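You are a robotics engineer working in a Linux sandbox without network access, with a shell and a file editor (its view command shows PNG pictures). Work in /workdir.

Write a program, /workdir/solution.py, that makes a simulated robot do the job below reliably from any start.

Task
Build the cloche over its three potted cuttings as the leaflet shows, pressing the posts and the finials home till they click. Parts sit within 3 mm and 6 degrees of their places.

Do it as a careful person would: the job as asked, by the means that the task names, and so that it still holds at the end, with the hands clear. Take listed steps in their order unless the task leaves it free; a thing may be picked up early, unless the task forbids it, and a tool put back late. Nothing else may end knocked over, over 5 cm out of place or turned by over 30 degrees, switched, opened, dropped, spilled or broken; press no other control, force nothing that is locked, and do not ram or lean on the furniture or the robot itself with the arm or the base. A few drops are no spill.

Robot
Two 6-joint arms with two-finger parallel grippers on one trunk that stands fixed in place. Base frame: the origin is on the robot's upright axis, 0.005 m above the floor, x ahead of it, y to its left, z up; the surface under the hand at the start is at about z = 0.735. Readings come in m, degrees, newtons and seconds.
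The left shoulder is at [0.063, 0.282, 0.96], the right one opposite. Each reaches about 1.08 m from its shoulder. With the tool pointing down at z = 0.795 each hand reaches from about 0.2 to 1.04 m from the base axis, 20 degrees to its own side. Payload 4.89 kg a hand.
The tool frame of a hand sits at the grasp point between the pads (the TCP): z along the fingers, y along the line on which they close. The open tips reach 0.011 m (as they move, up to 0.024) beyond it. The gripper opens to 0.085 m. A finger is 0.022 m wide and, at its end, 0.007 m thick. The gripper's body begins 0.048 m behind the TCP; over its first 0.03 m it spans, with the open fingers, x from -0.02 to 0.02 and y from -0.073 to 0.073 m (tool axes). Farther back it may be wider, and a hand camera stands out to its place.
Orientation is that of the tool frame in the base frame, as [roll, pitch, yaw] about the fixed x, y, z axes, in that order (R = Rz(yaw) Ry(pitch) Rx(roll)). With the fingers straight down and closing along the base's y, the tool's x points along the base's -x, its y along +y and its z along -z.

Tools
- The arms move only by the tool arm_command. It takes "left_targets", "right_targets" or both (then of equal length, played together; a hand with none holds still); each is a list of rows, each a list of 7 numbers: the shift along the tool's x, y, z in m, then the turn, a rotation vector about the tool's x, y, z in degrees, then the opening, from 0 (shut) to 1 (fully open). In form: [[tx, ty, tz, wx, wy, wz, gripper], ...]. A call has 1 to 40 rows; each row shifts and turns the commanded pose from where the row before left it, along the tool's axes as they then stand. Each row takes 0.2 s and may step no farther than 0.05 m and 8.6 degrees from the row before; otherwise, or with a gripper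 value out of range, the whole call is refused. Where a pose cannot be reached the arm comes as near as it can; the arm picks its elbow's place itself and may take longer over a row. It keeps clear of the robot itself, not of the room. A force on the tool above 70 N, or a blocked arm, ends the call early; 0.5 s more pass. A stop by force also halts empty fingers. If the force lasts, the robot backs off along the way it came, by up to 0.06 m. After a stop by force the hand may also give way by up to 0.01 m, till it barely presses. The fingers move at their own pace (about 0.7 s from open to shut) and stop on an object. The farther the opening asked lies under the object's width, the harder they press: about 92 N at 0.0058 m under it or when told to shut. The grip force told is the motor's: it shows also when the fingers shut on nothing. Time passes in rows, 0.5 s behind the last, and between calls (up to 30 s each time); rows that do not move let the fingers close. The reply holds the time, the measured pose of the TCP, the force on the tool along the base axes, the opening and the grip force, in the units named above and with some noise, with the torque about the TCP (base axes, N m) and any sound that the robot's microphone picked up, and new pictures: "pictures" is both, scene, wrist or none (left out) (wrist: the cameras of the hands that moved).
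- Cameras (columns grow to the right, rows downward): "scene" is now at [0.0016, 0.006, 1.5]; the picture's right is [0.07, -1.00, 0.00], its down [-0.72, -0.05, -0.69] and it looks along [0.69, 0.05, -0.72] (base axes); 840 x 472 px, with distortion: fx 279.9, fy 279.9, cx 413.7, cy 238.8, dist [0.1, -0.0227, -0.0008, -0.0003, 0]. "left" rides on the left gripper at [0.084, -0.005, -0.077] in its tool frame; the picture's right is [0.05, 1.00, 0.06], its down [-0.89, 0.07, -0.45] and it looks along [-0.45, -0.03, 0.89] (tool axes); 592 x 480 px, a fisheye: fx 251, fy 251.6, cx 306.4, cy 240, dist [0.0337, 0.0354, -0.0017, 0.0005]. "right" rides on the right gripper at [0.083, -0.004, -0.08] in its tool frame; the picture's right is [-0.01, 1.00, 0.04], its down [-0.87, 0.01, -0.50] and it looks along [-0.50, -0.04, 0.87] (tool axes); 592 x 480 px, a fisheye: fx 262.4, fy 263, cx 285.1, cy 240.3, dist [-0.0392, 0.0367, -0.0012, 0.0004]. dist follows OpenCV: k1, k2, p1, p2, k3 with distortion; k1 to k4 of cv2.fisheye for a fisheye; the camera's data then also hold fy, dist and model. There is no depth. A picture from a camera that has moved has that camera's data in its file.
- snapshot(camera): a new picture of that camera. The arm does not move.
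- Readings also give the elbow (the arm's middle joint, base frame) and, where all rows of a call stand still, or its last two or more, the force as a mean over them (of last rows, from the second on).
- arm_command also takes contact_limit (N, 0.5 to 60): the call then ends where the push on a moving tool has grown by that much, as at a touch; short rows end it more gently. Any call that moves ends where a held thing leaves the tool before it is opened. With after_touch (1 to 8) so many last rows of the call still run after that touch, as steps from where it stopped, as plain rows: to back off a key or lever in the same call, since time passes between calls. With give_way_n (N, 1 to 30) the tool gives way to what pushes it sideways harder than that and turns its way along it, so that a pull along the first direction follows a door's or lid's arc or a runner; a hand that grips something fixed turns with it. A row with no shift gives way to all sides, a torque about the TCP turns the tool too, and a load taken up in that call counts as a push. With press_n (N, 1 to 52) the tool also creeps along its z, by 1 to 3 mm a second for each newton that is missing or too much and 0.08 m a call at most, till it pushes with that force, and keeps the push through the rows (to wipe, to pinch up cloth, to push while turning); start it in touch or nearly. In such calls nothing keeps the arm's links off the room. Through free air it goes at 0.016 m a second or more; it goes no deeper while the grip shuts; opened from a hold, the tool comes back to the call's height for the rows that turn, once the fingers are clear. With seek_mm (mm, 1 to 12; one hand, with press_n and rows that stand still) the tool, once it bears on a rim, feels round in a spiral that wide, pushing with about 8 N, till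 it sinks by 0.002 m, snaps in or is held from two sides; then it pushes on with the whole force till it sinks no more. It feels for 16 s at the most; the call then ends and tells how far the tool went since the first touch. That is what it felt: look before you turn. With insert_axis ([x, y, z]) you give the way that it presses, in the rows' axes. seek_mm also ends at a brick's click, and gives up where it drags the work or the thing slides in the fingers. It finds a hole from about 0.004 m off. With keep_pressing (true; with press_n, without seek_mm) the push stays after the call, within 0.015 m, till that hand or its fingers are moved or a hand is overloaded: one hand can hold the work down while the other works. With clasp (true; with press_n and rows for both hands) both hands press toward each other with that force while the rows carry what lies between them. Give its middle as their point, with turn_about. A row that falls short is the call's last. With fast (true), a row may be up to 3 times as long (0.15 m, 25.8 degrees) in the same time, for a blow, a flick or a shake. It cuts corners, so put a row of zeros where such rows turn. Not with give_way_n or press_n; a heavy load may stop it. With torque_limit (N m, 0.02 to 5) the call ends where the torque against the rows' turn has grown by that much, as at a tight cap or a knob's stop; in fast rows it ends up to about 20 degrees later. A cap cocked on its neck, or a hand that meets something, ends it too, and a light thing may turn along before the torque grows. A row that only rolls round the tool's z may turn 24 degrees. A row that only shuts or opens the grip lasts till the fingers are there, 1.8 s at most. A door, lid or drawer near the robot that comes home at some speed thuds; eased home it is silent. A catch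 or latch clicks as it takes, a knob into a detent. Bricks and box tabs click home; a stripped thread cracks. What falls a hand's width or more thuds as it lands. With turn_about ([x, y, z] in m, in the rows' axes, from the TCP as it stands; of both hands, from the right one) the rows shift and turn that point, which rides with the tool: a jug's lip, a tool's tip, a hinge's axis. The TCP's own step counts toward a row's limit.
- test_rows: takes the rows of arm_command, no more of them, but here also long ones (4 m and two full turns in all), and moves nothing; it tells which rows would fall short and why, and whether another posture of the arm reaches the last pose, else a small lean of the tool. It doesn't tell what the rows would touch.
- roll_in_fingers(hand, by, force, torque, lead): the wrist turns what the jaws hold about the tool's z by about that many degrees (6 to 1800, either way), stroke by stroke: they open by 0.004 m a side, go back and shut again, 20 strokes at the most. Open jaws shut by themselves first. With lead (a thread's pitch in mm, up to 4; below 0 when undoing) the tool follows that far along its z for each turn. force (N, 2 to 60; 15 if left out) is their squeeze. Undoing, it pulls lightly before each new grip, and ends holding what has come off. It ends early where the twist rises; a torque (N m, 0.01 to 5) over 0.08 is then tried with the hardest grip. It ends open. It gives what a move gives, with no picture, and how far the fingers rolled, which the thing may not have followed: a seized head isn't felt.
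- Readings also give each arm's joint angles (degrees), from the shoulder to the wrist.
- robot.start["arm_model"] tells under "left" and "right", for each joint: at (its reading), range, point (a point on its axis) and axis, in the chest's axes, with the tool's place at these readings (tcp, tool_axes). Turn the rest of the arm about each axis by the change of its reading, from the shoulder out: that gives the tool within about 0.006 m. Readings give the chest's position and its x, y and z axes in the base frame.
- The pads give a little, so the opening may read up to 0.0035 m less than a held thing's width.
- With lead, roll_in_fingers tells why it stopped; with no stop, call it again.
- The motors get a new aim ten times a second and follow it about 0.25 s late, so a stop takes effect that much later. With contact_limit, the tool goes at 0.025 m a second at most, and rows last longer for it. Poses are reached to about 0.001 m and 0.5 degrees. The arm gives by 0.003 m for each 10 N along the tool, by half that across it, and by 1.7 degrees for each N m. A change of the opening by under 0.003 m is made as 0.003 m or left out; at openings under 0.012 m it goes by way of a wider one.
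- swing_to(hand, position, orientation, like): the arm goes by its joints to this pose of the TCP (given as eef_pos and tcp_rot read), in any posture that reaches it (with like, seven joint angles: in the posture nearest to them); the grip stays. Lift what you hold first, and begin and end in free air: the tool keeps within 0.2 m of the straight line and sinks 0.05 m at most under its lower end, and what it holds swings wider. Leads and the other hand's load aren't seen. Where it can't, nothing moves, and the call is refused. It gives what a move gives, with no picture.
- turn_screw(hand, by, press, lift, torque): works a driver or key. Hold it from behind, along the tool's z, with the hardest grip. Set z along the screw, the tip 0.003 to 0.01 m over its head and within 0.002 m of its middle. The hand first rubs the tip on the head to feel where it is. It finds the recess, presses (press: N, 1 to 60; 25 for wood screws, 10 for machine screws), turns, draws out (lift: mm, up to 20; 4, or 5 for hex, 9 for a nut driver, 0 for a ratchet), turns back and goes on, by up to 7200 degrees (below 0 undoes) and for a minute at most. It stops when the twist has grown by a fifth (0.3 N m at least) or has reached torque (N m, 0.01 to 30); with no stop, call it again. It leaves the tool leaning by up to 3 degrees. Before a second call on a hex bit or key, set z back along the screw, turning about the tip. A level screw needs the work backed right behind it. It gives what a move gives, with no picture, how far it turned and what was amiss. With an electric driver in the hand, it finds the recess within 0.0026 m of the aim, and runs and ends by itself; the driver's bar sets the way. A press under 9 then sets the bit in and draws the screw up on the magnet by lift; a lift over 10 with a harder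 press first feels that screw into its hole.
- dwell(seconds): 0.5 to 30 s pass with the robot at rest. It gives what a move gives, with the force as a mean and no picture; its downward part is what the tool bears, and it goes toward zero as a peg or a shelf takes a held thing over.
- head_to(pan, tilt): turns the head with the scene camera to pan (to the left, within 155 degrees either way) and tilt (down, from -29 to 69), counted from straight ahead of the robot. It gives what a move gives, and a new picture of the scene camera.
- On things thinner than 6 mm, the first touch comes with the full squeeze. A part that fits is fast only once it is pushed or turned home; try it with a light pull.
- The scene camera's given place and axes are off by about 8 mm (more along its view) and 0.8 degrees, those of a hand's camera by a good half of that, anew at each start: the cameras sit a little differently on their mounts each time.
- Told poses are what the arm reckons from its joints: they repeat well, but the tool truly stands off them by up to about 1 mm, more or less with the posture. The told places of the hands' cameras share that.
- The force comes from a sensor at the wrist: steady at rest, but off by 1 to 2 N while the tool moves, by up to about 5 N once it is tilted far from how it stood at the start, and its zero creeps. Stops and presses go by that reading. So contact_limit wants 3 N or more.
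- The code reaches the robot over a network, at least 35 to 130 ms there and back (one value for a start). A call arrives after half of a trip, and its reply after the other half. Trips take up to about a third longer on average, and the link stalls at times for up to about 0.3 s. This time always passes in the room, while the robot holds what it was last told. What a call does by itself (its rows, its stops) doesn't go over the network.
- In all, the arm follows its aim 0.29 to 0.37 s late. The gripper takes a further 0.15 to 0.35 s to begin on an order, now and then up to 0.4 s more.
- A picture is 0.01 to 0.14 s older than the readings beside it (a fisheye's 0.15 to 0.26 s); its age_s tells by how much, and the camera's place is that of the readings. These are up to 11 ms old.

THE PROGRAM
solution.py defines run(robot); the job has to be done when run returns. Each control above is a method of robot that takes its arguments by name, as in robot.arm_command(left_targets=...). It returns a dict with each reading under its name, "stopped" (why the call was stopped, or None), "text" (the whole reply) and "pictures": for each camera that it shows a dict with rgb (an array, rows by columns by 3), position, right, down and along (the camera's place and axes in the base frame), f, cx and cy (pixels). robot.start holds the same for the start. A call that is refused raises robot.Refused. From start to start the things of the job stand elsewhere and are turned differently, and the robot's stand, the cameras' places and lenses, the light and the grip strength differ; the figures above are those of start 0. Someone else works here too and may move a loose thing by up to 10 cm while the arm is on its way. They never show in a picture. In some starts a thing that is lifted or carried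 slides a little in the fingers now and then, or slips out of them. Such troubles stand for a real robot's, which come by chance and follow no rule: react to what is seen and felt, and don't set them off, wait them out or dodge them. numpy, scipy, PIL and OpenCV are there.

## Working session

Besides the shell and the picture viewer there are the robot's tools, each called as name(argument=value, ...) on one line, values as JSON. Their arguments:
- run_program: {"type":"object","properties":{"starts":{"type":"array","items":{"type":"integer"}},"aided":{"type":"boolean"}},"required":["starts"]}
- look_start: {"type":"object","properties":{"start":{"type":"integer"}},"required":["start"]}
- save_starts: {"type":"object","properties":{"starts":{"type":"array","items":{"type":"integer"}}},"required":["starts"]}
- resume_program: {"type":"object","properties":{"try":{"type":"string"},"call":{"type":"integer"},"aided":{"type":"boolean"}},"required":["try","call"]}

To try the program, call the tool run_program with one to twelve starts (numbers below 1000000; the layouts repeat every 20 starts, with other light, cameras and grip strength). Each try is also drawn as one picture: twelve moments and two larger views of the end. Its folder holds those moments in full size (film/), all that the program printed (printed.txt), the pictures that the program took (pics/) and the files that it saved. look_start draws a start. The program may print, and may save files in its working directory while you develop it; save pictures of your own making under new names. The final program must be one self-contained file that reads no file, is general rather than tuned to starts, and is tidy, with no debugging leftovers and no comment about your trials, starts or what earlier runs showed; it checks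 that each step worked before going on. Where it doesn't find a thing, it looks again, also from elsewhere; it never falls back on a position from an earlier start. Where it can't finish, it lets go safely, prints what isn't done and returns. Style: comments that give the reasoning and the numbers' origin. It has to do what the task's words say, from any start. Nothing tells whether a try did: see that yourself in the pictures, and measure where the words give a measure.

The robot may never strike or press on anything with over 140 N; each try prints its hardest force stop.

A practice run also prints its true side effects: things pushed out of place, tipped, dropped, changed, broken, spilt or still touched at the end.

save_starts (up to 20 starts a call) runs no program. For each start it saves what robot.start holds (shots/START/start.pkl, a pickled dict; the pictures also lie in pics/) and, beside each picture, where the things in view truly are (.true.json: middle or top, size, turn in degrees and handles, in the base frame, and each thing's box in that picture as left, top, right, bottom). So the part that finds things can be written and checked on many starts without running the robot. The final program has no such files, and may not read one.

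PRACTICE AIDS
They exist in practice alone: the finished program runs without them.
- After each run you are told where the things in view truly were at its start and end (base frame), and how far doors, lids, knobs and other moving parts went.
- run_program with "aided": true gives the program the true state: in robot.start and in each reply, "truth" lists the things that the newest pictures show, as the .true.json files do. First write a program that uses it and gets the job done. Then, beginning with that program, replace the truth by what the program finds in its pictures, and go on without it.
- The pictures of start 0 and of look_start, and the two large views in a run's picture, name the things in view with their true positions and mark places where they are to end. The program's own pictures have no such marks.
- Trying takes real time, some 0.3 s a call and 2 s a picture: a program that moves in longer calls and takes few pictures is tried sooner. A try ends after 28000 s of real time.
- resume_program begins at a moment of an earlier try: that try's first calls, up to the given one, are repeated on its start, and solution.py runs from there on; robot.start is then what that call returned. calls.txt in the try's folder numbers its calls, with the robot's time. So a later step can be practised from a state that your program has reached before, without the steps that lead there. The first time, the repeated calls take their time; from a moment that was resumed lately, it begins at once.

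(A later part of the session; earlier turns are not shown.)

```bash
cd /workdir && cat src/c_world.py; sed -n 1,300p src/d_job.py
```

```text
# ---------------------------------------------------------------------------
# Keeping track of the parts
# ---------------------------------------------------------------------------

SEEN = 0.42     # agreement: a part in its place gives 0.45 to 0.85, the bare table 0.15 to 0.35


class World:
    """Where the parts are, as far as the cameras and the hands have told."""

    def __init__(self, robot, hands):
        self.robot, self.hands = robot, hands
        self.table = 0.74       # to within 15 mm, till the base has been measured
        self.unpack(1.0)

    def unpack(self, scale):
        """Lists the kit at this scale, with nothing found yet."""
        self.scale, self.kit = scale, make_kit(scale)
        names = ["base", "post stand", "pane stand", "frame", "roof"] + 3 * ["pot"] + 2 * ["finial"]
        self.parts = [Part(self.kit[name], NOWHERE) for name in names]
        self.base, post_stand, self.pane_stand = self.parts[:3]
        for hole, slot, pane in zip(np.arange(4) - 1.5, self.slots(), np.repeat([*PANE_LENGTHS], 2)):
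            in_hole = shift(*np.multiply((hole * POST_PITCH, 0, POST_FLOOR), scale * MM))
            self.parts += [Part(self.kit["post"], in_hole, post_stand),
                           Part(self.kit[pane], inv(NOWHERE) @ slot, self.pane_stand)]

    def slots(self):
        """The poses that panes have in their stand."""
        size = self.scale * MM
        return [self.pane_stand.pose @ shift(0, slot * PANE_PITCH * size, PANE_FLOOR * size)
                for slot in np.arange(4) - 1.5]

    def others(self, part=None):
        return [other for other in self.parts if other is not part and other.is_found()]

    def built(self):
        return [part for part in self.parts if part.carrier is self.base]

    def loose(self):
        return [part for part in self.others()
                if part.kind.seats and part.carrier not in (self.base, *self.hands)]

    def missing(self):
        return [part for part in self.parts if part.carrier is None and not part.is_found()]

    def load(self, hand):
        return next((part for part in self.parts if part.carrier is hand), None)

    def top_near(self, way, sweep):
        """The height of what stands near a way; at least a post's, as things may be moved."""
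        corners = np.vstack([part.corners() for part in self.parts
                             if part.carrier not in self.hands])
        near = norm(corners[:, None, :2] - way, axis=2).min(1) < sweep + 0.1
        return corners[near, 2].max(initial=self.table + 0.14)

    def mark_out(self):
        """Notes the ground that the kit takes up: that much is surely table."""
        corners = np.vstack([part.corners() for part in self.others()])[:, :2]
        self.borders, self.far_edge = ConvexHull(corners).equations, corners[:, 0].max()

    def beyond_ground(self, points):
        return (points[..., :2] @ self.borders[:, :2].T + self.borders[:, 2]).max()

    def free_places(self, part):
        """Places on the table with room all round."""
        places = plan_points(self.table + 0.01, 16).reshape(-1, 1, 3)
        return [shift(*place[0, :2], self.table) for place in places
                if self.beyond_ground(place) < -0.015 and self.is_vacant(place, part, 0.04)]

    def room(self, part, pose):
        """The gap round a part at this pose, to other things and to where the table may end."""
        points = apply(pose, part.kind.edges[:, 0])
        return min(0.035 - self.beyond_ground(points),
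                   *(other.clearance(points, 0) for other in self.others(part)))

    # Looking ----------------------------------------------------------------

    def look(self, hand):
        return View(self.robot.snapshot(camera=hand.side)["pictures"][hand.side], hand)

    def is_vacant(self, points, part, margin):
        return all(other.clearance(points, margin) > 0 for other in self.others(part))

    def has_space(self, part, pose):
        """Whether the part's middle would be outside all others at this pose."""
        return self.is_vacant([Part(part.kind, pose).middle()], part, 4 * MM)

    def variants(self, part, pose):
        """The ways in which a part may stand or lie at about this pose."""
        kind = part.kind
        if part.name == "post" and pose[2, 2] > 0.7:    # the stand's holes are round
            return [pose @ turn(z=yaw) for yaw in (0, -30, 30)]
        if part.name == "post":
            return [pose, pose @ kind.upside_down]
        if part.name == "finial" and pose[2, 3] < self.table + 0.02:
            place = shift(*Part(kind, pose).middle()[:2], self.table)
            return ([place, place @ kind.upside_down]
                    + [place @ turn(z=yaw) @ kind.lying for yaw in range(0, 360, 30)])
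        return [pose]

    def askew(self, part, place):
        """How a fallen part may rest at this place: also on something, wholly or with one end."""
        middle, level, sloping = shift(z=part.kind.height / 2), [place], []
        if part.name == "pot":      # it shows by its leaves, 20 mm from its middle
            level += [place @ turn(z=yaw) @ shift(-0.02) @ part.kind.lying
                      for yaw in range(0, 360, 30)]
        elif part.name in COVERS:
            sloping = [turn(10 * a, 7 * b) for a, b in SIDES]
        elif place[2, 2] < 0.7:
            sloping = [turn(y=-12), turn(y=12)]
        return (level + [shift(z=0.023) @ pose for pose in level]
                + [shift(z=0.013) @ place @ middle @ slope @ inv(middle) for slope in sloping])

    def best_fit(self, part, places, views, span):
        """Fits a part near each (pose, carrier) and leaves it at the best; tells if it was seen."""
        contents = [other for other in self.parts if other.carrier is part is not self.base]

        def state():
            return [(piece, piece.local, piece.carrier) for piece in [part] + contents]

        def restore(saved):
            for piece, local, carrier in saved:
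                piece.local, piece.carrier = local, carrier

        best, start = SEEN, state()
        winner = start
        for place, carrier in places:
            near = sorted(views, key=lambda view: distance(view.tool, place))[:4]
            for pose in self.variants(part, place):
                restore(start)
                part.put(pose, carrier)
                is_round = len(part.kind.turns) > 4 and abs(pose[2, 2]) > 0.7
                askew = 8 * (part.is_astray() and len(near) > 1)    # one view does not tell that
                fit(part, near, self.others(), (span, span, *[askew] * 3, 0 if is_round else 16))
                for piece in contents:
                    self.locate(piece, near)
                found = agreement(part, near, self.others())
                if found > best and (part.name != "finial"
                                     or self.is_vacant(part.corners(), part, -3 * MM)):
                    best, winner = found, state()
        restore(winner)
        return best > SEEN

    def locate(self, part, views):
        """Corrects a part's pose by these views; tells whether it is still there."""
        # In mm. What lies may have rolled, and a pane's top leans by up to 9 mm in the stand.
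        span = 14 if not part.is_upright() else 11 if part.name in PANE_LENGTHS else 7
        return self.best_fit(part, [(part.pose, part.carrier)], views, span)

    def guesses(self, part, plan):
        """Where a missing part may be, as groups of (pose, carrier); the likeliest group first."""
        if part.name in PANE_LENGTHS:
            yield part.haunts + [(slot, self.pane_stand) for slot in self.slots()]
            yield [(pose, None) for pose in plan.fallen_panes(part, self.others())]
            return
        groups = [self.askew(part, place) if part.is_astray() else [place]
                  for place in plan.candidates(part, landmarks(part, self.parts))
                  if self.has_space(part, place)]
        if part is self.base:
            groups += [[place @ turn(z=180)] for place, in groups]
        if part.name == "post":     # it may lean in a hole
            groups += [[shift(z=0.007) @ pose @ turn(z=way) @ turn(x=16) for way in range(0, 360, 45)]
                       for pose, _ in part.haunts if pose[2, 2] > 0.7]
        # A small outline fits any clutter, so for small parts the clearest colour goes first.
        for group in groups if groups and part.name in ("pot", "finial") else [sum(groups, [])]:
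            yield part.haunts + [(pose, None) for pose in group]

    def seek(self, part, plan):
        """Looks for a missing part where it was lost, and wherever the plan shows signs of it."""
        for group in self.guesses(part, plan):
            places = [place for place in group if self.has_space(part, place[0])]
            if self.best_fit(part, places, plan.views, 9):
                self.locate(part, plan.views)
                break

    def take_stock(self, views):
        """Checks all that stands on the table, and seeks what is not surely where it was."""
        for part in self.others():
            if part.carrier is None and (part.name == "finial" or not self.locate(part, views)):
                part.put(NOWHERE)
        plan = Plan(views, self.table, self.scale)
        for part in self.missing():
            self.seek(part, plan)
        for part in self.loose():       # a falling post may have knocked another in the stand
            if part.name == "post" and not self.locate(part, views):
                part.haunts = [(part.pose, part.carrier)]
                self.seek(part, plan)

    def measure(self, views, overview):
        """Takes the cameras' mounts, the table's height and the kit's scale from the base.

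        Tells whether that worked, which it does only if this is the base and it lay still.
        """
        scale, pose = calibrate(self.base, views, overview, self.hands), self.base.pose
        self.unpack(scale)
        self.base.put(pose)
        if np.percentile([agreement(self.base, [view], [self.base]) for view in views], 20) > SEEN:
            self.table = pose[2, 3]
            return True
        for hand in self.hands:
            hand.mount = np.zeros(6)
        self.unpack(1.0)
        return False

    def note_grip(self, part, hand):
        """Corrects a part's pose in the hand, so that the camera's errors cancel at its seat."""
        is_wide = len(part.kind.feet) > 1
        fit(part, [self.look(hand)], self.others(),
            (2 * is_wide, 1.5, 0, 0.7, 0, 1.5 * is_wide), hand.pose)

    def note_slide(self, part, view):
        """Sees whether the held part has slid down; one view tells that only where it is plain."""
        pose = part.pose
        level = shift(*view.tool[:3, 3]) @ turn(z=bearing(view.tool[:3, 1]) - 90)
        as_taken = fit(part, [view], self.others(), (1, 1, 1.5, 0, 1, 0), level)
        part.put(shift(z=-13 * MM) @ pose, part.carrier)
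        as_slid = fit(part, [view], self.others(), (1, 1, 11, 0, 1, 0), level)
        if as_slid > max(SEEN, as_taken + 0.09):
            pose = shift(z=(part.pose - pose)[2, 3]) @ pose
        part.put(pose, part.carrier)

    def shows_seated(self, part, views):
        """Whether these views show a part on the base within the 3 mm that the job allows."""
        self.locate(self.base, views)
        seat = part.local
        found = fit(part, views, self.others(), (2.5, 2.5, 2.5, 0, 0, 0))
        part.local = seat
        return found > SEEN


# ---------------------------------------------------------------------------
# The job
# ---------------------------------------------------------------------------

STEPS = ("pot", "post", "short pane", "long pane", "frame", "roof", "finial")   # the leaflet's
MOVABLE = ("pot", "roof", "finial")     # what may be stood elsewhere for a better grip
HEADROOM = 0.04         # under whatever travels over the table; a load may slide by 20 mm
HOVER = 0.03            # over the mouth of a seat
LOOK_HEIGHT = 0.065     # over a grip: the part is then in full view ahead of the fingertips
SIDE_PUSH = 2.5         # N; more than friction gives under a light touch
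MAX_PRESS = 58          # N; a push fit takes up to 49 N, and the arm stops at 70 N
EASY_STRETCH = 0.78     # shoulder to wrist, with some reach to spare
AWKWARD = 13            # cost; standing a finial up comes to 9.5 at its best
PARK_X, PARK_Y = 0.28, 0.55     # where the idle hand waits, on its own side
PATIENCE = 9            # tries for one part; a fallen one may take four where all goes well


def excess(value, allowed):
    return max(0.0, value - allowed)


class Builder:
    def __init__(self, robot):
        self.hands = [Hand(robot, "left"), Hand(robot, "right")]
        self.world = World(robot, self.hands)
        self.may_slide = True       # the base is moved once at most, and only if need be
        self.failures = []          # (hand, pose) of the grips that did not work

    # Planning ---------------------------------------------------------------

    def cost(self, hand, pose, part, rise, opening=None):
        """How awkward it is to handle a part at this pose and so much above; inf if impossible."""
        stretch, bend, roll = hand.posture(shift(z=rise) @ pose)
        if stretch > MAX_STRETCH or abs(roll) > MAX_ROLL or abs(bend) > 60:
            return np.inf
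        centres, radii = hand.spheres(pose, part.kind.opening if opening is None else opening)
        heights = centres[:, 2] - radii - self.world.table      # the fingertips may come close
        gap = min(0.03, heights[(radii > 0.009) | (heights < -MM)].min(),
                  *(other.clearance(centres, radii) for other in self.world.others(part)
                    if distance(other.pose, pose) < 0.55))
        # The other hand is parked; its open fingers and the room kept round them take 0.12 m.
        if gap < 0 or (radii - hand.sign * centres[:, 1]).max() > PARK_Y - 0.12:
            return np.inf
        failed = sum(other is hand and distance(tried, pose) < 0.02
                     and turn_between(tried, pose) < 40 for other, tried in self.failures)
        # The leaflet and the plants behind the kit and the fence beside the table are not
        # modelled, so the hand had better stay between the kit and the robot.
        astray = (excess((centres[:, 0] + radii).max(), self.world.far_edge - 0.03)
                  + excess((abs(centres[:, 1]) + radii).max(), 0.7)
                  + excess(-hand.sign * pose[1, 3], 0.2))
        return (0.02 / (gap + 0.002) + (excess(stretch, 0.76) + excess(0.3, stretch)) / 0.02
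                + excess(abs(roll), 90) / 100 + abs(bend) / 60 + astray / 0.03
                + angle_between(pose[:3, 2], -UP) / 12 + 2 * failed ** 2)

    def stretch(self, hand, part):
        return min(hand.posture(shift(z=part.kind.lift) @ part.pose @ grip)[0]
                   for grip in part.kind.grips)

    def plan(self, part, goals, grips=None):
        """The best (cost, hand, grip, goal) to take a part to one of these poses."""
        kind = part.kind
        picks = [(self.cost(hand, part.pose @ grip, part, kind.lift)
                  + turn_between(grip, kind.squared(grip)) / 4, hand, grip)
                 for hand in self.hands for grip in grips or part.grips()]
        best, known = (np.inf, None, None, None), {}
        for first, hand, grip in sorted(picks, key=lambda pick: pick[0]):
            if first >= best[0]:
                break
            for goal in goals:
                pose = goal @ kind.squared(grip)
                key = hand.side, tuple(pose.round(4).flat)
                if key not in known:
                    rise = kind.lift if part.is_fallen_pane() else kind.depth + 0.01
                    known[key] = self.cost(hand, pose, part, rise)
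                if first + known[key] < best[0]:
                    best = first + known[key], hand, grip, goal
        return best

    def free_seats(self, kind):
        """The seats on the base that are still empty, in all their ways round."""
        taken = [part.local for part in self.world.built() if part.kind is kind]
        return [seat @ way for seat in kind.seats for way in kind.turns
                if all(distance(seat, other) > 0.01 for other in taken)]

    def goals(self, part):
        return [self.world.base.pose @ seat for seat in self.free_seats(part.kind)]

    def plan_seat(self, part):
        return self.plan(part, self.goals(part))

    # Moving about -----------------------------------------------------------

    def go(self, hand, *corners, **options):
        """A move through free air."""
        stopped = hand.move(*corners, rest=1, **options)
        if not hand.is_at(hand.aim):
            hand.aim = hand.pose
        if stopped:
            raise Setback(f"the {hand.side} arm was stopped: {stopped}")

    def fly(self, hand, goal):
        """Goes up, over everything on the way, and down to this pose."""
        load = self.world.load(hand)
        hang, sweep = 0.03, 0.11
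        if load is not None:
            corners = apply(load.local, load.kind.corners)
            hang = max(hang, *((-corners @ pose[2, :3]).max() for pose in (hand.aim, goal)))
            sweep = max(sweep, norm(corners, axis=1).max() + 0.02)
        sweep += 0.3 * max(norm(pose[:2, 2]) for pose in (hand.aim, goal))      # a leaning wrist
        way = np.linspace(hand.aim[:2, 3], goal[:2, 3], 20)
        height = self.world.top_near(way, sweep) + hang + HEADROOM
        corners = [shift(z=0.01) @ hand.aim]
        if norm(way[0] - way[-1]) > 0.015 or turn_between(hand.aim, goal) > 10:
            ends = [hand.drawn_in(shift(z=excess(height, pose[2, 3])) @ pose)
                    for pose in (corners[0], goal)]
            corners = ends if norm((ends[0] - corners[0])[:2, 3]) < MM else corners + ends
        self.go(hand, *[corner for corner in corners if distance(corner, goal) > 3 * MM], goal)

    def park(self, hand):
        """Takes a hand back to its own side, out of the other's way."""
        home = shift(PARK_X, hand.sign * PARK_Y, self.world.table + 0.34) @ tool_axes()
        if distance(hand.aim, home) > 0.02:
            self.fly(hand, home)

    def travel(self, hand, goal):
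        for other in self.hands:
            if other is not hand:
                self.park(other)
        self.fly(hand, goal)

    # Looking ----------------------------------------------------------------

    def view_from(self, hand, pose):
        hand.opening = FULL_OPENING
        self.travel(hand, hand.drawn_in(pose, EASY_STRETCH))
        return self.world.look(hand)

    def overview(self, attempt):
        """Pictures of the whole table from above; each attempt looks from other places."""
        ahead, out, yaw = [(0, 0, 0), (0.1, 0.13, 25), (-0.1, 0.07, -25)][attempt % 3]
        return [self.view_from(hand, shift(x + ahead, (y + out) * hand.sign, self.world.table + 0.3)
                               @ tool_axes(yaw * hand.sign))
                for hand in self.hands
                for x, y in ((0.58, 0.36), (0.84, 0.34), (0.8, 0.06), (0.58, 0.06))]

    def views_over(self, hand, place):
        """Two close pictures of a place, with the camera on either side of it."""
        above = shift(*place + 0.11 * UP) @ tool_axes(bearing(place - hand.shoulder))
        return [self.view_from(hand, above @ turn(z=yaw)) for yaw in (-80, 80)]

    def views_of_base(self):
        """Pictures of the base from all round, with the camera a quarter of a metre off."""
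        middle, views = self.world.base.middle(), []
        for hand in self.hands[::-1]:
            for yaw, lean, tilt in ((0, 25, 0), (-100, 0, 0), (-50, 10, 20), (50, 10, -20),
                                    (100, 0, 0), (155, 0, 0)):
                axes = (tool_axes(bearing(middle - hand.shoulder) + yaw * hand.sign, lean)
                        @ turn(x=tilt * hand.sign))
                views.append(self.view_from(hand, shift(*middle) @ axes
                                            @ shift(-0.01 if lean else -0.07, 0, -0.195)))
        return views

    def check(self, part, views):
        if not self.world.locate(part, views):
            raise Setback(f"the {part.name} is not where it was")

    def survey(self):
        """Measures the base, and by it the cameras; then finds the rest of the kit."""
        world = self.world
        for attempt in range(3):
            views = self.overview(attempt)
            poses = Plan(views, world.table, 1.0).candidates(world.base, [world.base])
            for pose in poses[:1 + attempt]:
                world.base.put(pose)
                if world.measure(self.views_of_base(), views):
                    world.take_stock(views)
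                    for again in (1, 2):
                        if world.missing():
                            world.take_stock(self.overview(attempt + again))
                    return world.mark_out()
        raise GiveUp("the base is not to be found")

    # Taking and setting parts -----------------------------------------------

    def pick(self, part, planner):
        """Takes a part as planner(part) says; returns the hand and the part's goal."""
        kind, world, failures = part.kind, self.world, self.failures
        for _ in range(3):
            _, hand, grip, goal = planner(part)
            if hand is None:
                raise Setback(f"no hand can take the {part.name} to its place")
            # In a single view, the edges of a pot's leaves may pass for those of its rim.
            is_tricky = part.is_astray() or part.name == "pot"
            views = self.views_over(hand, part.middle() + 0.06 * UP) if is_tricky else []
            hand.opening, planned = max(kind.opening, 0.06), part.pose
            self.travel(hand, hand.drawn_in(shift(*LOOK_HEIGHT * part.way_off(grip))
                                            @ planned @ grip))
            self.failures = failures + [(hand, planned @ grip)]     # until it has worked
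            self.check(part, views + [world.look(hand)])
            # The plan holds if, in one of its ways round, the part is turned much as expected.
            changes = [turn_between(planned, part.pose @ way) for way in kind.turns]
            if min(changes) < 15:
                part.local = part.local @ kind.turns[np.argmin(changes)]
                break
        else:
            raise Setback(f"it is unclear how the {part.name} lies")
        target, way_out = part.pose @ grip, part.way_off(grip)
        hand.opening = kind.opening
        self.go(hand, hand.drawn_in(shift(*0.05 * way_out) @ target), step=5 * MM)
        hand.move(target, step=4 * MM, contact_limit=5)
        if distance(hand.pose, target) > 3 * MM:
            raise Setback(f"the fingers met something on their way to the {part.name}")
        hand.set_opening(kind.shut)
        if part.is_fallen_pane():       # it can turn between the pads only as it is raised
            target = hand.drawn_in(shift(z=0.08) @ target)
            self.go(hand, target, step=5 * MM)
        if not hand.grips(kind.width):
            width = hand.width
            hand.set_opening(max(kind.opening, width + 0.01))
            raise Setback(f"the fingers shut to {width / MM:.1f} mm on the {part.name}")
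        self.failures = failures
        # The pads centre the part and square it to themselves; the rest stays as it was.
        miss = inv(hand.pose) @ target
        miss = shift(miss[0, 3], 0, miss[2, 3]) @ turn(y=turn_vector(miss)[1])
        stand = part.carrier
        part.put(hand.pose @ miss @ inv(kind.squared(grip)), hand)
        world.note_grip(part, hand)
        if stand is not None and stand.name == "pane stand":
            self.slide_stand(hand, part, stand)
        part.haunts, part.is_laid_handy = [(part.pose, stand)], False
        self.go(hand, shift(*kind.lift * way_out) @ hand.aim, step=10 * MM)
        return hand, goal

    def lower(self, hand, part, goal, depth):
        """Lowers the held part by feel into a seat of this depth; tells whether it got there.

        A push from the side means that it has found the opening, and the tool yields.
        Without one it stands on a rim, and the tool circles, wider each time.
        """
        def height():
            return part.pose[2, 3] - goal[2, 3]

        hand.tare()
        radii = [3.0 * MM, 2.4 * MM, 1.8 * MM, 1.3 * MM, 0.8 * MM]
        for attempt in range(12):
            before = height()
            # Slowly at the seat's mouth and near its bottom, faster in between.
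            if not (hand.sink(8 * MM, 1.5 * MM) or hand.sink(excess(height(), 4 * MM), 5 * MM, 6)):
                hand.sink(15 * MM, 1.5 * MM)
            dbg('touch', part.name, height() / MM)
            if not hand.grips(part.kind.width):
                raise Setback(f"the {part.name} has slipped out of the fingers")
            if height() > 3 * MM and attempt % 4 == 0:
                self.world.note_slide(part, self.world.look(hand))
            # A slide in the fingers that is too small to see makes a part seem to stop short.
            is_in = height() < min(0.6 * depth, 0.025) and before - height() < 3 * MM
            if height() < 3 * MM or is_in and attempt >= 2:
                return True
            level, middle, touched = hand.aim, part.pose[:3, 3], height()
            bearing_down = shift(z=-2 * MM) @ level
            hand.move(bearing_down, rest=2)
            before = height()
            dbg('  bear', before / MM, hand.push(), hand.twist(middle))
            if touched - before < 1.3 * MM and norm(hand.push()[:2]) < SIDE_PUSH:
                if not radii:
                    break
                radius = radii.pop()
                circles = [shift(radius * np.cos(a), radius * np.sin(a))
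                           @ swivel(middle, 0.4 * radius / MM * np.sin(1.5 * a)) @ bearing_down
                           for a in np.arange(1, 17) * np.pi / 4]
                hand.play(circles + circles[-1:] * 2)
                dbg('  wiggle', radius / MM, height() / MM, hand.push(), hand.twist(middle))
                if before - height() < 0.8 * MM and norm(hand.push()[:2]) < 2 * SIDE_PUSH:
                    hand.move(shift(z=MM) @ level)
                    continue
            push, twist = hand.push()[:2], hand.twist(middle)
            aside = push * GIVE_ACROSS + unit(push) * 0.5 * MM * (norm(push) > 1.5)
            yaw = np.clip(3 * twist, -0.5, 0.5) * (abs(twist) > 0.12)
            hand.move(shift(*aside, 2 * MM) @ swivel(middle, yaw) @ hand.aim)
        hand.relax()
        return False

    def press(self, hand):
        """Pushes down harder and harder till the part clicks; tells whether it did."""
        def clicked():
            return any(word in sound for sound in hand.sounds for word in ("snap", "click"))

        start = hand.pose
        for _ in range(14):
            push = hand.push()
            dbg('  push', push, (hand.pose - start)[:3, 3] / MM, hand.sounds)
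            # A click is 1.3 mm deep; a tool that sinks twice as far is sliding along the part.
            if clicked() or push[2] > MAX_PRESS - 2 or (start - hand.pose)[2, 3] > 2.5 * MM:
                break
            # The arm does not give evenly; that shows as a push or a drift to the side.
            aside = push[:2] * GIVE_ACROSS + (start - hand.pose)[:2, 3]
            more = min(12, MAX_PRESS - push[2]) * GIVE_ALONG
            if hand.move(shift(*aside, -more) @ hand.aim, rest=2):
```

```bash
cd /workdir && sed -n 301,660p src/d_job.py
```

```text
                break
        hand.relax()
        return clicked()

    def press_on_top(self, hand, part, goal):
        """Where the grip is too weak to press by, the shut fingers' ends press on the part's top.

        Tells whether it clicked. The hand ends up holding the part as before.
        """
        kind, held = part.kind, shift(z=(goal - part.pose)[2, 3]) @ hand.aim
        top = apply(held @ part.local, UP * (kind.height + 8 * MM))
        # Leaning by over 20 degrees, the fingers' ends would slide off.
        lean, axis = angle_between(held[:3, 2], -UP), unit(np.cross(UP, held[:3, 2]))
        steeper = turn(*excess(lean, 20) * axis) @ held
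        above = make_pose(top, steeper[:3, :3]) @ shift(z=-tip_reach(0))
        hand.set_opening(kind.opening)
        self.go(hand, above, step=10 * MM)
        hand.set_opening(0)
        hand.tare()
        has_clicked = hand.sink(11 * MM, 1.5 * MM) and self.press(hand)
        self.go(hand, above)
        hand.set_opening(kind.opening)
        hand.move(held, step=4 * MM, contact_limit=TOUCH)
        hand.set_opening(kind.shut)
        dbg('TOP', has_clicked, hand.width / MM)
        return has_clicked

    def set_in(self, hand, part, seat):
        """Takes the held part to its seat and puts it home; tells whether that worked."""
        kind, world = part.kind, self.world

        def tool_at(height):
            return hand.drawn_in(shift(z=kind.depth + height) @ world.base.pose @ seat
                                 @ inv(part.local), MAX_STRETCH + 3 * MM)

        self.travel(hand, tool_at(HOVER))
        view = world.look(hand)
        world.note_slide(part, view)
        if part.name not in COVERS:
            self.check(world.base, [view])
        self.go(hand, shift(z=excess(hand.aim[2, 3], tool_at(HOVER)[2, 3])) @ tool_at(HOVER))
        if hand.move(tool_at(3 * MM), step=4 * MM, contact_limit=TOUCH):
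            self.go(hand, shift(z=4 * MM) @ hand.aim)
        else:
            hand.settle(tool_at(3 * MM), apply(part.local, kind.feet), kind.play)
        hand.sounds.clear()
        goal = world.base.pose @ seat
        part.haunts[1:] = [(goal, None if kind.clicks else world.base)]
        return (self.lower(hand, part, goal, kind.depth)
                and (not kind.clicks or self.press(hand) or self.press_on_top(hand, part, goal)))

    def let_go(self, hand, part, pose, carrier=None):
        hand.set_opening(part.kind.opening)
        part.put(pose, carrier)
        self.go(hand, hand.drawn_in(shift(z=LOOK_HEIGHT) @ hand.aim), step=20 * MM)

    def bring_down(self, hand, part, pose):
        """Takes the held part down to the table or into its stand; tells whether it got there."""
        above = shift(z=part.kind.lift) @ pose @ inv(part.local)
        self.travel(hand, hand.drawn_in(shift(z=HOVER) @ above))
        hand.move(above, step=4 * MM, contact_limit=TOUCH)
        is_down = self.lower(hand, part, pose, part.kind.lift)
        hand.relax()
        return is_down

    # Bringing things within reach -------------------------------------------

    def base_way(self):
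        """The poses of the shortest clear slide that brings the base's seats within easy reach."""
        world, base = self.world, self.world.base
        if not self.may_slide:
            return [base.pose]
        needs = {(part.kind, tuple(hand for hand in self.hands if self.stretch(hand, part) < 0.79)
                  if part.name != "finial" else ()) for part in world.loose()}

        def strain(pose):
            return max((min(hand.posture(shift(z=kind.depth) @ pose @ seat @ kind.grips[0])[0]
                            for hand in able or self.hands)
                        for kind, able in needs for seat in kind.seats), default=0)

        def way(x, y, yaw):
            return [shift(t * x, t * y) @ base.pose @ turn(z=t * yaw) for t in np.linspace(0, 1, 6)]

        def gaps(poses):
            """To each other thing, and to where the table may end. Finials can be moved aside."""
            rim = np.vstack([apply(pose, base.kind.edges[:, 0] * [1, 1, 0.4]) for pose in poses])
            return np.array([part.clearance(rim, 0) for part in world.others(base)
                             if part.carrier is None and part.name != "finial"]
                            + [0.035 - world.beyond_ground(rim)])

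        best, allowed = [base.pose], np.minimum(gaps([base.pose]), 0.025) - 3 * MM
        least = 10 * excess(strain(base.pose), EASY_STRETCH) - 0.05
        slides = np.mgrid[-0.2:0.001:0.01, -0.14:0.141:0.02, -24:25:12].reshape(3, -1).T
        for length, slide in sorted(zip(norm(slides * [1, 1, 0.003], axis=1), slides.tolist())):
            if length < least:
                poses = way(*slide)
                price = length + 10 * excess(strain(poses[-1]), EASY_STRETCH)
                if price < least and np.all(gaps(poses) >= allowed):
                    best, least = poses, price
        return best

    def slide_base(self, hand):
        """Draws the base nearer by the post that the hand has just clicked into it."""
        base, way = self.world.base, self.base_way()
        if len(way) > 1 and not self.crowding(way, 0.04):
            goal = way[-1] @ inv(base.pose) @ hand.aim
            dbg('OFFSET', (way[-1] - base.pose)[:2, 3] * 1e3, turn_vector(way[-1] @ inv(base.pose)))
            if abs(hand.posture(goal)[2]) < MAX_ROLL and hand.posture(goal)[0] < MAX_STRETCH:
                self.go(hand, *[pose @ inv(base.pose) @ hand.aim for pose in way[1:]], step=6 * MM)
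                hand.relax()
                base.put(way[-1])
                self.may_slide = False

    def slide_stand(self, hand, pane, stand):
        """Draws the stand nearer by the pane just gripped, if another in it is out of reach.

        Where the pane leant in its slot, the pads have dragged the stand under it. That is
        undone, so that the stand stays within the 5 cm that a thing may be out of its place.
        """
        start, pitch = hand.aim, PANE_PITCH * self.world.scale * MM
        dragged = ((inv(stand.pose) @ pane.pose)[1, 3] % pitch - pitch / 2) * stand.pose[:2, 1]
        worst = max((self.stretch(hand, part) for part in self.world.loose()
                     if part.carrier is stand), default=0)
        nearer = min(worst - 0.792, 0.04) if worst > MAX_STRETCH - 3 * MM else 0
        way = nearer * unit(hand.shoulder[:2] - start[:2, 3]) - dragged
        dbg('dragged', dragged / MM)
        if norm(way) > 4 * MM:
            hand.move(hand.drawn_in(shift(*way) @ start), step=3 * MM, contact_limit=12)
            hand.relax()
            dbg('STAND', way / MM, (hand.pose - start)[:2, 3] / MM, hand.force)
            stand.put(shift(*dragged + (hand.pose - start)[:2, 3]) @ stand.pose)

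    def crowding(self, poses, room):
        """The finials that would have less room than this beside the base at any of these poses."""
        bases = [Part(self.world.base.kind, pose) for pose in poses]
        return [part for part in self.world.loose() if part.name == "finial"
                and any(base.clearance(part.middle()[None], room) < 0 for base in bases)]

    def handy_places(self, part, way):
        """The free places from which a part gets to its seat best.

        They lie well off the base's way, and well inside the table's edges in case it falls.
        """
        grip = part.kind.grips[0]
        onward = [min(50, *(self.cost(hand, way[-1] @ seat @ grip, part, HOVER)
                            for seat in self.free_seats(part.kind))) for hand in self.hands]

        def price(place):
            return (min(self.cost(hand, place @ grip, part, HOVER) + more
                        for hand, more in zip(self.hands, onward))
                    + excess(0.26, min(distance(place, pose) for pose in way)) / 0.01
                    + excess(part.kind.height / 2, self.world.room(part, place)) / 0.002
                    + excess(self.world.beyond_ground(place[:3, 3]), -0.1) / 0.02)

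        places = sorted(self.world.free_places(part), key=price)[:6]
        return [place @ turn(z=yaw) for place in places for yaw in range(0, 360, 30)
                if price(place) < price(places[0]) + 3]

    def move_over(self, part, places, grips=None, carrier=None):
        hand, goal = self.pick(part, lambda _: self.plan(part, places, grips))
        if not self.bring_down(hand, part, goal):
            raise Setback(f"the {part.name} cannot be set down")
        self.let_go(hand, part, goal, carrier)

    def lay_handy(self, part, way):
        """Puts a part where a hand has room to lean over it; tells whether that could be done."""
        def price(pose):
            return min(self.cost(hand, pose @ grip, part, LOOK_HEIGHT)
                       for hand in self.hands for grip in part.kind.lying_grips([45])[1:])

        grips, attitude = part.shifting_grips(), shift() if part.is_upright() else part.kind.lying
        places = [place @ attitude for place in self.handy_places(part, way)
                  if self.world.room(part, place @ attitude) > 0.015]
        if not part.is_upright():
            places = sorted(places, key=price)[:8]
        is_possible = self.plan(part, places, grips)[0] < np.inf
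        if is_possible:
            self.move_over(part, places, grips)
        part.is_laid_handy = True
        return is_possible

    def way_out(self, part):
        """The short, clear slide by which a part gains most in room and in reach."""
        def worth(way):
            gaps = [self.world.room(part, shift(*t * way) @ part.pose) for t in np.arange(5) / 4]
            above = shift(*part.middle() + way + HOVER * UP) @ tool_axes()
            strain = excess(min(hand.posture(above)[0] for hand in self.hands), EASY_STRETCH)
            return gaps[-1] - 3 * strain if min(gaps) > min(gaps[0], 0.02) - 3 * MM else -np.inf

        return max((length * turn(z=yaw)[:3, 0] for length in (0, 0.01, 0.02, 0.04, 0.06)
                    for yaw in range(0, 360, 15)), key=worth)

    def draw_out(self, part):
        """Draws a part that no hand can take out of its tight spot, or to within reach."""
        kind, way, tips = part.kind, self.way_out(part), shift(z=tip_reach(0))
        if part.name == "roof":     # the open fingers go astride its handle, leaning sideways
            opening, ends = kind.opening, [part.pose @ grip @ tips @ turn(x=tilt)
                                           for grip in kind.grips for tilt in (-20, 20)]
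        else:                       # the shut fingertips bear on it
            top = shift(*part.middle() + kind.width / 2 * UP)
            opening, ends = 0, [top @ tool_axes(yaw, lean)
                                for yaw in range(0, 360, 15) for lean in (0, 20, 40)]
        touches = [(hand, end @ inv(tips)) for hand in self.hands for end in ends]
        costs = [max(self.cost(hand, shift(*t * way) @ pose, part, HOVER, opening) for t in (0, 1))
                 for hand, pose in touches]
        would_crush = part.name == "pot" and part.is_upright()
        if min(costs) == np.inf or not way.any() or would_crush:
            raise Setback(f"no hand can get at the {part.name}")
        hand, pose = touches[np.argmin(costs)]
        hand.opening = opening
        self.travel(hand, shift(z=HOVER) @ pose)
        if hand.sink(HOVER + 3 * MM, 2 * MM):
            hand.move(shift(z=-8 * GIVE_ALONG) @ hand.aim)      # 8 N, ten times a post's weight
        dbg('DRAW', way / MM, hand.force, (hand.pose - pose)[:3, 3] / MM, angle_between(pose[:3, 2], -UP))
        hand.move(shift(*way) @ hand.aim, step=4 * MM, contact_limit=15)
        dbg('DRAWN', hand.force, (hand.pose - pose)[:3, 3] / MM)
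        part.put(shift(*(hand.pose - pose)[:2, 3]) @ part.pose)
        self.go(hand, shift(z=HOVER) @ hand.aim, hand.drawn_in(shift(z=LOOK_HEIGHT) @ hand.aim))
        self.check(part, [self.world.look(hand)])

    def retrieve(self, part):
        """Deals with a part that lies or is hard to take; if need be, it is moved first.

        A post or a pot goes straight into its seat. A pane is stood in its stand and a finial
        on the table, since only a grip from above can put them home.
        """
        world = self.world
        if part.is_fallen_pane():
            slots = [slot @ way @ end for slot in world.slots() if world.has_space(part, slot)
                     for way in part.kind.turns for end in (shift(), part.kind.upside_down)]
            return self.move_over(part, slots, carrier=world.pane_stand)
        way, is_finial = [world.base.pose], part.name == "finial"
        goals = self.handy_places(part, way) if is_finial else self.goals(part)
        cost = self.plan(part, goals)[0]
        dbg('stand cost', part.name, cost)
        if cost > AWKWARD and not part.is_laid_handy and self.lay_handy(part, way):
            return
        if cost == np.inf:
            part.is_laid_handy = False
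            self.draw_out(part)
        elif is_finial:
            self.move_over(part, goals)
        else:
            self.install(part)

    # The steps --------------------------------------------------------------

    def install(self, part):
        world, base = self.world, self.world.base
        _, hand, _, goal = self.plan_seat(part)
        if part.name in COVERS and hand is not None:
            # It will hide its seat from the camera, so the hand looks at that first.
            self.check(base, self.views_over(hand, goal[:3, 3]))
        hand, goal = self.pick(part, self.plan_seat)
        seat = inv(base.pose) @ goal
        if not any(self.set_in(hand, part, seat) for _ in range(1 if part.name in COVERS else 2)):
            raise Setback(f"the {part.name} does not go home")
        if part.name == "post":
            self.slide_base(hand)
        self.let_go(hand, part, base.pose @ seat, base)
        top = np.r_[part.pose[:2, 3], max(other.corners()[:, 2].max() for other in world.built())]
        if not (world.shows_seated(part, [world.look(hand)])
                or world.shows_seated(part, self.views_over(hand, top))):
            part.haunts = [(part.pose, base)]
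            part.put(NOWHERE)
            raise Setback(f"the {part.name} does not show in its seat")

    def put_back(self):
        """Frees the hands after a setback: what they still hold goes back where it came from."""
        for hand in self.hands:
            part = self.world.load(hand)
            hand.aim = hand.pose
            hand.play([hand.aim] * 3)
            if part is not None and hand.grips(part.kind.width):
                self.bring_down(hand, part, part.haunts[0][0])
                self.let_go(hand, part, *part.haunts[0])
            elif part is not None:
                self.let_go(hand, part, NOWHERE)

    def advance(self, name):
        """Does the next thing that this step of the leaflet needs."""
        parts = [part for part in self.world.loose() if part.name == name]
        if not parts or not self.world.base.is_found():
            raise Setback(f"the {'base' if parts else name} is not to be seen")
        costs = {part: self.plan_seat(part)[0] for part in parts if part.is_upright()}
        ready = [part for part in costs if costs[part] < np.inf or name not in MOVABLE]
        # A fallen part goes first if it can be taken, since the next may come to stand in the way.
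        fallen = [part for part in parts if part.is_astray() and part not in ready
                  and self.plan(part, [part.pose], part.shifting_grips())[0] < np.inf]
        way = self.base_way() if name == "post" else []
        # Once the posts stand, the open gripper needs 75 mm beside them.
        crowded = [finial for finial in self.crowding(way, 0.075) if not finial.is_laid_handy]
        if crowded:
            self.lay_handy(crowded[0], way)
        elif ready and not fallen:
            self.install(min(ready, key=costs.get))
        else:
            self.retrieve((fallen or parts)[0])

    def add(self, name):
        """Builds one more part in, and maps the table anew after each setback."""
        done, setbacks, trouble = len(self.world.built()), 0, None
        for _ in range(PATIENCE):
            try:
                if trouble is not None:
                    self.put_back()
                    self.world.take_stock(self.overview(setbacks - 1))
                    trouble = None
                if len(self.world.built()) == done:     # else it has slipped into its seat
                    self.advance(name)
            except Setback as setback:
                print(f"Setback: {setback}.")
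                setbacks, trouble = setbacks + 1, setback
            if trouble is None and len(self.world.built()) > done:
                return
        raise GiveUp(trouble or f"the {name} does not get to its seat")

    def build(self):
        self.survey()
        for name in STEPS:
            while self.free_seats(self.world.kit[name]):
                self.add(name)

    def finish(self):
        """Leaves the hands empty and clear of the work, and tells what is not done."""
        try:
            self.put_back()
            for hand in self.hands:
                self.park(hand)
        except (Setback, self.world.robot.Refused) as reason:
            print(f"The hands could not be cleared: {reason}.")
        left = [part.name for part in self.world.parts
                if part.kind.seats and part.carrier is not self.world.base]
        print("Not built in: " + ", ".join(sorted(left, key=STEPS.index)) + "." if left
              else "The cloche is built.")


def run(robot):
    builder = Builder(robot)
    try:
        builder.build()
    except (GiveUp, Setback, robot.Refused) as reason:
        print(f"Giving up: {reason}.")
    builder.finish()
```

```bash
cd /workdir && cat dev/t_pane2.py dev/panes.py dev/rl.py dev/drop5.py dev/debug.py dev/sub.py dev/mkres.py dev/sumdrop.sh dev/sumrun.sh
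```

```text
exec(open('/workdir/dev/panes.py').read())
ims=[]; out={}
st=pickle.load(open('/workdir/shots/0/start.pkl','rb')); b=Builder(types.SimpleNamespace(start=st))
for s,c in CASES:
    w,V,p,t=case(s,c); t0=time.time()
    if (s,c)==('208',285): next(q for q in w.missing() if q is not p).put(out['208',254])
    plan=Plan(V,w.table,w.scale); w.seek(p,plan); out[s,c]=p.pose
    near=sorted(V,key=lambda v:distance(v.tool,p.pose))[:4]
    print(s,c,p.name,'found',p.is_found(),p.carrier and p.carrier.name,round(agreement(p,near,w.others()),2) if p.is_found() else '',p.middle()*1e3,t and (t['centre'],t['tilt']),round(angle_between(p.pose[:3,2],UP)),round(time.time()-t0),flush=True)
    if p.is_found(): ims.append(overlay(near[0],[p],w.others(),size=300,margin=30))
    if p.is_found() and p.carrier is None:
        b.world=w; w.hands=b.hands; t0=time.time()
        def mo(part,places,carrier):
            c,h,g,goal=b.plan(part,places)
            print('    plan',round(c,1),h and (h.side,'slant',round(turn_between(g,p.kind.squared(g))),'lean',round(angle_between((p.pose@g)[:3,2],-UP)),round(angle_between((goal@p.kind.squared(g))[:3,2],-UP)),(g@PINCH)[:3,3]*1e3),round(time.time()-t0))
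        b.move_over=mo; b.retrieve(p)
sheet(ims,5)
exec(open('/workdir/dev/rl.py').read())
CASES=[('201',248),('202',239),('203',236),('205',218),('208',254),('208',285),('209',314),('213',249),('206',230),('205',270),('206',294)]
def case(s,call,run='036'):
    r=Run(f'{run}_start{s}'); i=r.index(call+1)+1; w,_=r.get(i+7); V=[r.get(j)[1] for j in range(i,i+8)]
    w0=r.get(21)[0]; w0.mark_out(); w.borders,w.far_edge=w0.borders,w0.far_edge
    wp=r.get(i-1)[0]; k=next(k for k,p in enumerate(wp.parts) if p.carrier in wp.hands); p=w.parts[k]
    wq=r.get(i-3)[0]; q=wq.parts[k]; p.haunts=[(q.pose,None if q.carrier is None else w.parts[wq.parts.index(q.carrier)])]
    T=[t for v in V for t in v.truth if NAMES.get(t['name'])==p.name and all(norm(o.middle()-t['centre'])>.008 for o in w.others(p) if o.name==p.name)]
    return w,V,p,T[0] if T else None
_get=Run.get
def _g(s,i,state=None):
    for l in s.L: l['parts']=[(n0,p,c) for (n,p,c),(n0,_,_) in zip(l['parts'],s.L[0]['parts'])]
    return _get(s,i,state)
Run.get=_g
import pickle, glob, time, types, sys
from PIL import Image
exec(open('/tmp/all.py').read()); dbg=lambda *a:None
np.set_printoptions(precision=2, suppress=True, linewidth=200)
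_s=open('/workdir/dev/vis.py').read(); exec(_s[_s.index('NAMES ='):_s.index('RUNS=')]+_s[_s.index('def overlay'):_s.index('def loadcal')])
class Run:
    def __init__(s,d):
        s.d=d if '/' in d else '/workdir/runs/'+d; s.L=pickle.load(open(s.d+'/log.pkl','rb')); s.P=sorted(glob.glob(s.d+'/pics/*.png'),key=lambda f:int(f.split('/')[-1].split('_')[0]))[3:]; s.kits={}
    def index(s,call): return next(i for i,l in enumerate(s.L) if l['call']>=call)
    def get(s,i,state=None):
        l=s.L[i]; m=s.L[i if state is None else state]
        H=[type('H',(),dict(side=k,mount=x,pose=l['tool'],width=l['width']))() for k,x in zip(('left','right'),m['mounts'])]
        w=World.__new__(World); w.hands=H; w.table=m['table']; w.scale=m['scale']
        if w.scale not in s.kits: s.kits[w.scale]=make_kit(w.scale)
        w.kit=s.kits[w.scale]; w.parts=[Part(w.kit[n],p) for n,p,c in m['parts']]; w.base=w.parts[0]; w.pane_stand=w.parts[2]
        for p,(_,_,c) in zip(w.parts,m['parts']): p.carrier=None if c is None else H[c=='right'] if isinstance(c,str) else w.parts[c]
        v=View(dict(l['pic'],rgb=np.array(Image.open(s.P[i]).convert('RGB'))),H[l['side']=='right']); v.truth=l['truth']; v.tag=l['tag']; v.call=l['call']
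        return w,v
def nearest(w,v,name=None): return min((p for p in w.parts if p.kind.seats and name in(None,p.name)),key=lambda p:norm((p.middle()-v.tool[:3,3])[:2]))
def builder(r,call):
    st=pickle.load(open('/workdir/shots/0/start.pkl','rb')); b=Builder(types.SimpleNamespace(start=st))
    w0=r.get(21)[0]; w0.mark_out(); w=r.get(r.index(call))[0]; w.borders,w.far_edge=w0.borders,w0.far_edge; w.hands=b.hands; b.world=w
    return b,w

# practice only: lets go of parts in mid-flight, to exercise the recovery
_rng, _which, _seen = [], {}, {}
_set_in = Builder.set_in
def _dropping(b, hand, part, seat):
    w = b.world
    if not _rng: _rng.append(np.random.default_rng(int(w.base.pose[0, 3] * 1e5)))
    rng = _rng[0]
    if part.name in DROPS:
        _seen[part.name] = _seen.get(part.name, 0) + 1
        if _which.setdefault(part.name, rng.integers(1, len(part.kind.seats) + 1)) == _seen[part.name]:
            row = int(rng.choice(ROWS)); shut, wide = part.kind.shut / FULL_OPENING, (part.kind.width + 0.01) / FULL_OPENING
            def play(poses, **k):
                path = [hand.aim] * (1 + max(0, -row)) + poses[:row + 4]
                rows = [np.r_[s[:3, 3], turn_vector(s), shut if i < row else wide].tolist() for i, s in enumerate(inv(a) @ c for a, c in zip(path, path[1:]))]
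                hand.read(hand.robot.arm_command(**{hand.side + '_targets': rows})); hand.aim = hand.pose; hand.opening = wide * FULL_OPENING
            hand.play = play
            b.fly(hand, hand.drawn_in(shift(z=part.kind.depth + HOVER) @ w.base.pose @ seat @ inv(part.local)))
            del hand.play
            dbg('DROP', part.name, 'row', row, part.middle() * 1e3, 'from', part.haunts[0][0][:3, 3] * 1e3)
            w.look(hand)
            raise Setback('dropped')
    return _set_in(b, hand, part, seat)
Builder.set_in = _dropping
_take = World.take_stock
def _taking(w, V):
    gone = {p.name for p in w.missing()}
    if w.base.is_found() and len(gone) < 4:
        T = {tuple(np.round(t['centre'], 2)): t for v in V for t in v.truth or [] if NAMES.get(t['name']) in gone}
        for t in T.values(): dbg('FALLEN', t['name'], np.array(t['centre']) * 1e3, 'z', (np.array(t['foot_top_z']) - w.table) * 1e3, 'tilt', t['tilt'])
    _take(w, V)
World.take_stock = _taking


import pickle, time, traceback, sys
np.set_printoptions(precision=1, suppress=True, linewidth=200)
LOG, DBG = [], open('dbg.txt', 'w')
NAMES = {'cloche base': 'base', 'potted coleus cutting': 'pot', 'short acrylic pane': 'short pane', 'long acrylic pane': 'long pane', 'cloche top frame': 'frame', 'cloche roof': 'roof', 'grooved post': 'post', 'brass finial': 'finial'}
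CALLS = [0]
def dbg(*a): print('%4d' % CALLS[0], *[round(float(x), 2) if isinstance(x, (float, np.floating)) else x for x in a], file=DBG, flush=True)
def _err(part, view):
    C = [t for t in (view.truth or []) if NAMES.get(t['name']) == part.name]
    if not C: return ''
    c = part.middle(); t = min(C, key=lambda t: norm(t['centre'] - c))
    e = (t['centre'] - c) * 1e3
    if part.is_upright(): e[2] = (t['foot_top_z'][0] - part.pose[2, 3]) * 1e3
    yaw = (t['yaw'] - bearing(part.pose[:3, 0 if part.is_upright() else 2]) + 45) % 90 - 45
    return 'err %s yaw %.1f tilt %s%s' % (e, yaw, t['tilt'], ' BIG' if norm(e) > 3 else '')
def _wrap(cls, name, after):
    inner = getattr(cls, name)
    def outer(self, *a, **k):
        DEPTH.append(name); before = a[0].pose if a and isinstance(a[0], Part) else None
        try: r = inner(self, *a, **k)
        finally: DEPTH.pop()
        after(self, r, before, *a); return r
    setattr(cls, name, outer)
DEPTH = []
def _look(self, hand):
    r = self.robot.snapshot(camera=hand.side); CALLS[0] += 1
    v = View(r['pictures'][hand.side], hand); v.truth = r.get('truth')
    LOG.append(dict(call=CALLS[0], tag=sys._getframe(1).f_code.co_name, side=hand.side, pic={k: x for k, x in r['pictures'][hand.side].items() if k != 'rgb'}, tool=hand.pose, width=hand.width, truth=v.truth, scale=self.scale, table=self.table, mounts=[h.mount for h in self.hands],
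                    parts=[(q.name, q.local, None if q.carrier is None else q.carrier.side if q.carrier in self.hands else self.parts.index(q.carrier)) for q in self.parts]))
    return v
World.look = _look
_wrap(World, 'locate', lambda w, r, b, p, V: 'take_stock' in DEPTH or dbg('locate', p.name, r, agreement(p, V, w.others()), 'moved', (p.pose - b)[:2, 3] * 1e3, _err(p, V[0])))
_wrap(World, 'note_grip', lambda w, r, b, p, h: dbg('grip', p.name, h.side, h.width / MM, h.squeeze, (p.pose - b)[:3, 3] @ h.pose[:3, :3] * 1e3, turn_vector(inv(b) @ p.pose), 'posture %.2f %.0f %.0f' % h.posture(h.pose), 'lean %.0f' % angle_between(h.pose[:3, 2], -UP)))
_wrap(World, 'note_slide', lambda w, r, b, p, v: dbg('SLIDE' if distance(b, p.pose) > 1e-5 else 'held', p.name, agreement(p, [v], w.others()), (p.pose - b)[:3, 3] * 1e3, _err(p, v)))
_wrap(World, 'shows_seated', lambda w, r, b, p, V: dbg('SET', p.name, r, agreement(p, V, w.others()), _err(p, V[0])))
_wrap(World, 'measure', lambda w, r, b, V, O: dbg('measure', r, w.scale * 100, w.table * 1e3, *[h.mount for h in w.hands]))
def _stock(w, r, b, V):
    for p in w.parts:
        near = sorted(V, key=lambda v: distance(v.tool, p.pose))[:4]
        dbg('stock', p.name, *((p.pose[:3, 3] * 1e3, agreement(p, near, w.others()), _err(p, near[0])) if p.is_found() else ['MISSING']))
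_wrap(World, 'take_stock', _stock)
_read = Hand.read
def _reading(self, reply):
    _read(self, reply)
    if reply is not self.robot.start: CALLS[0] += 1
    if reply.get('heard') or reply.get('stopped') and 'as much as was asked' not in reply['stopped'].replace('by as much as','as much as'): dbg('EVENT', reply.get('heard'), reply.get('stopped'))
Hand.read = _reading
Setback.__init__ = lambda self, *a: (dbg('SETBACK', *a), Exception.__init__(self, *a))[1]
_run = run
def run(robot):
    try: _run(robot)
    except Exception: traceback.print_exc(file=sys.stdout)
    pickle.dump(LOG, open('log.pkl', 'wb'))
def sub(p,*pairs):
    s=open(p).read()
    for a,b in pairs:
        assert s.count(a)==1,(p,a,s.count(a)); s=s.replace(a,b)
    open(p,'w').write(s)
def between(p,a,b):
    s=open(p).read(); return s[s.index(a):s.index(b)]
"""mkres.py RUN CALL 'python code using b, w, hand(side)' : solution.py that resumes with the world as logged at the look with this call."""
import sys,pickle,base64,subprocess
L=pickle.load(open(f'/workdir/runs/{sys.argv[1]}/log.pkl','rb')); l=next(l for l in L if l['call']>=int(sys.argv[2])); l0=next(l for l in L if l['tag']=='pick')
st=dict(scale=l['scale'],table=l['table'],mounts=[m.tolist() for m in l['mounts']],states=[[(n,p.tolist(),c) for n,p,c in x['parts']] for x in (l0,l)])
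subprocess.run(['/workdir/mk.sh','debug'])
open('/workdir/solution.py','a').write(f'''
ST={dict(st,scale=float(st['scale']),table=float(st['table']))!r}
def _survey(b):
    w=b.world; w.unpack(ST['scale']); w.table=ST['table']; CALLS[0]={sys.argv[2]}
    for h,m in zip(b.hands,ST['mounts']): h.mount=np.array(m)
    for i,state in enumerate(ST['states']):
        for p,(n,P,c) in zip(w.parts,state):
            old=(p.pose,p.carrier)
            p.local=np.array(P); p.carrier=None if c is None else b.hands[c=='right'] if isinstance(c,str) else w.parts[c]
            if isinstance(c,str): p.carrier.opening=p.kind.shut; p.haunts=[old]
        if i==0: w.mark_out()
    left,right=b.hands
    exec({sys.argv[3] if len(sys.argv)>3 else 'pass'!r},dict(globals(),**locals()))
Builder.survey=_survey
''')
for d in /workdir/runs/$1_*; do echo "== $d"; grep -E "DROP|FALLEN|stock post.*(MISSING|BIG)|stand cost|DRAW |SETBACK|grip post.*lean [1-9]|SET post|TOP|wiggle|SLIDE|locate post.*BIG" $d/dbg.txt | cut -c1-130 | awk '!s[$2$3$4$5$6$7]++ || $2=="DROP"'; done
#!/bin/bash
for d in /workdir/runs/$1_start*; do echo "== $d $(tail -1 $d/calls.txt | cut -c1-40)"; grep -E "TOP|DRAW|DROP|FALLEN|stand cost post|SETBACK|SLIDE|BIG|MISSING|OFFSET|STAND|SET .* False|locate .* False|EVENT" $d/dbg.txt | grep -v "EVENT snap None" | grep -v "as much as was asked" | grep -v "stock .*BIG" | cut -c1-130; echo "wiggles: $(grep -c wiggle $d/dbg.txt) bears: $(grep -c bear $d/dbg.txt) snaps: $(grep -c 'EVENT snap' $d/dbg.txt)"; tail -1 $d/printed.txt; done
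```

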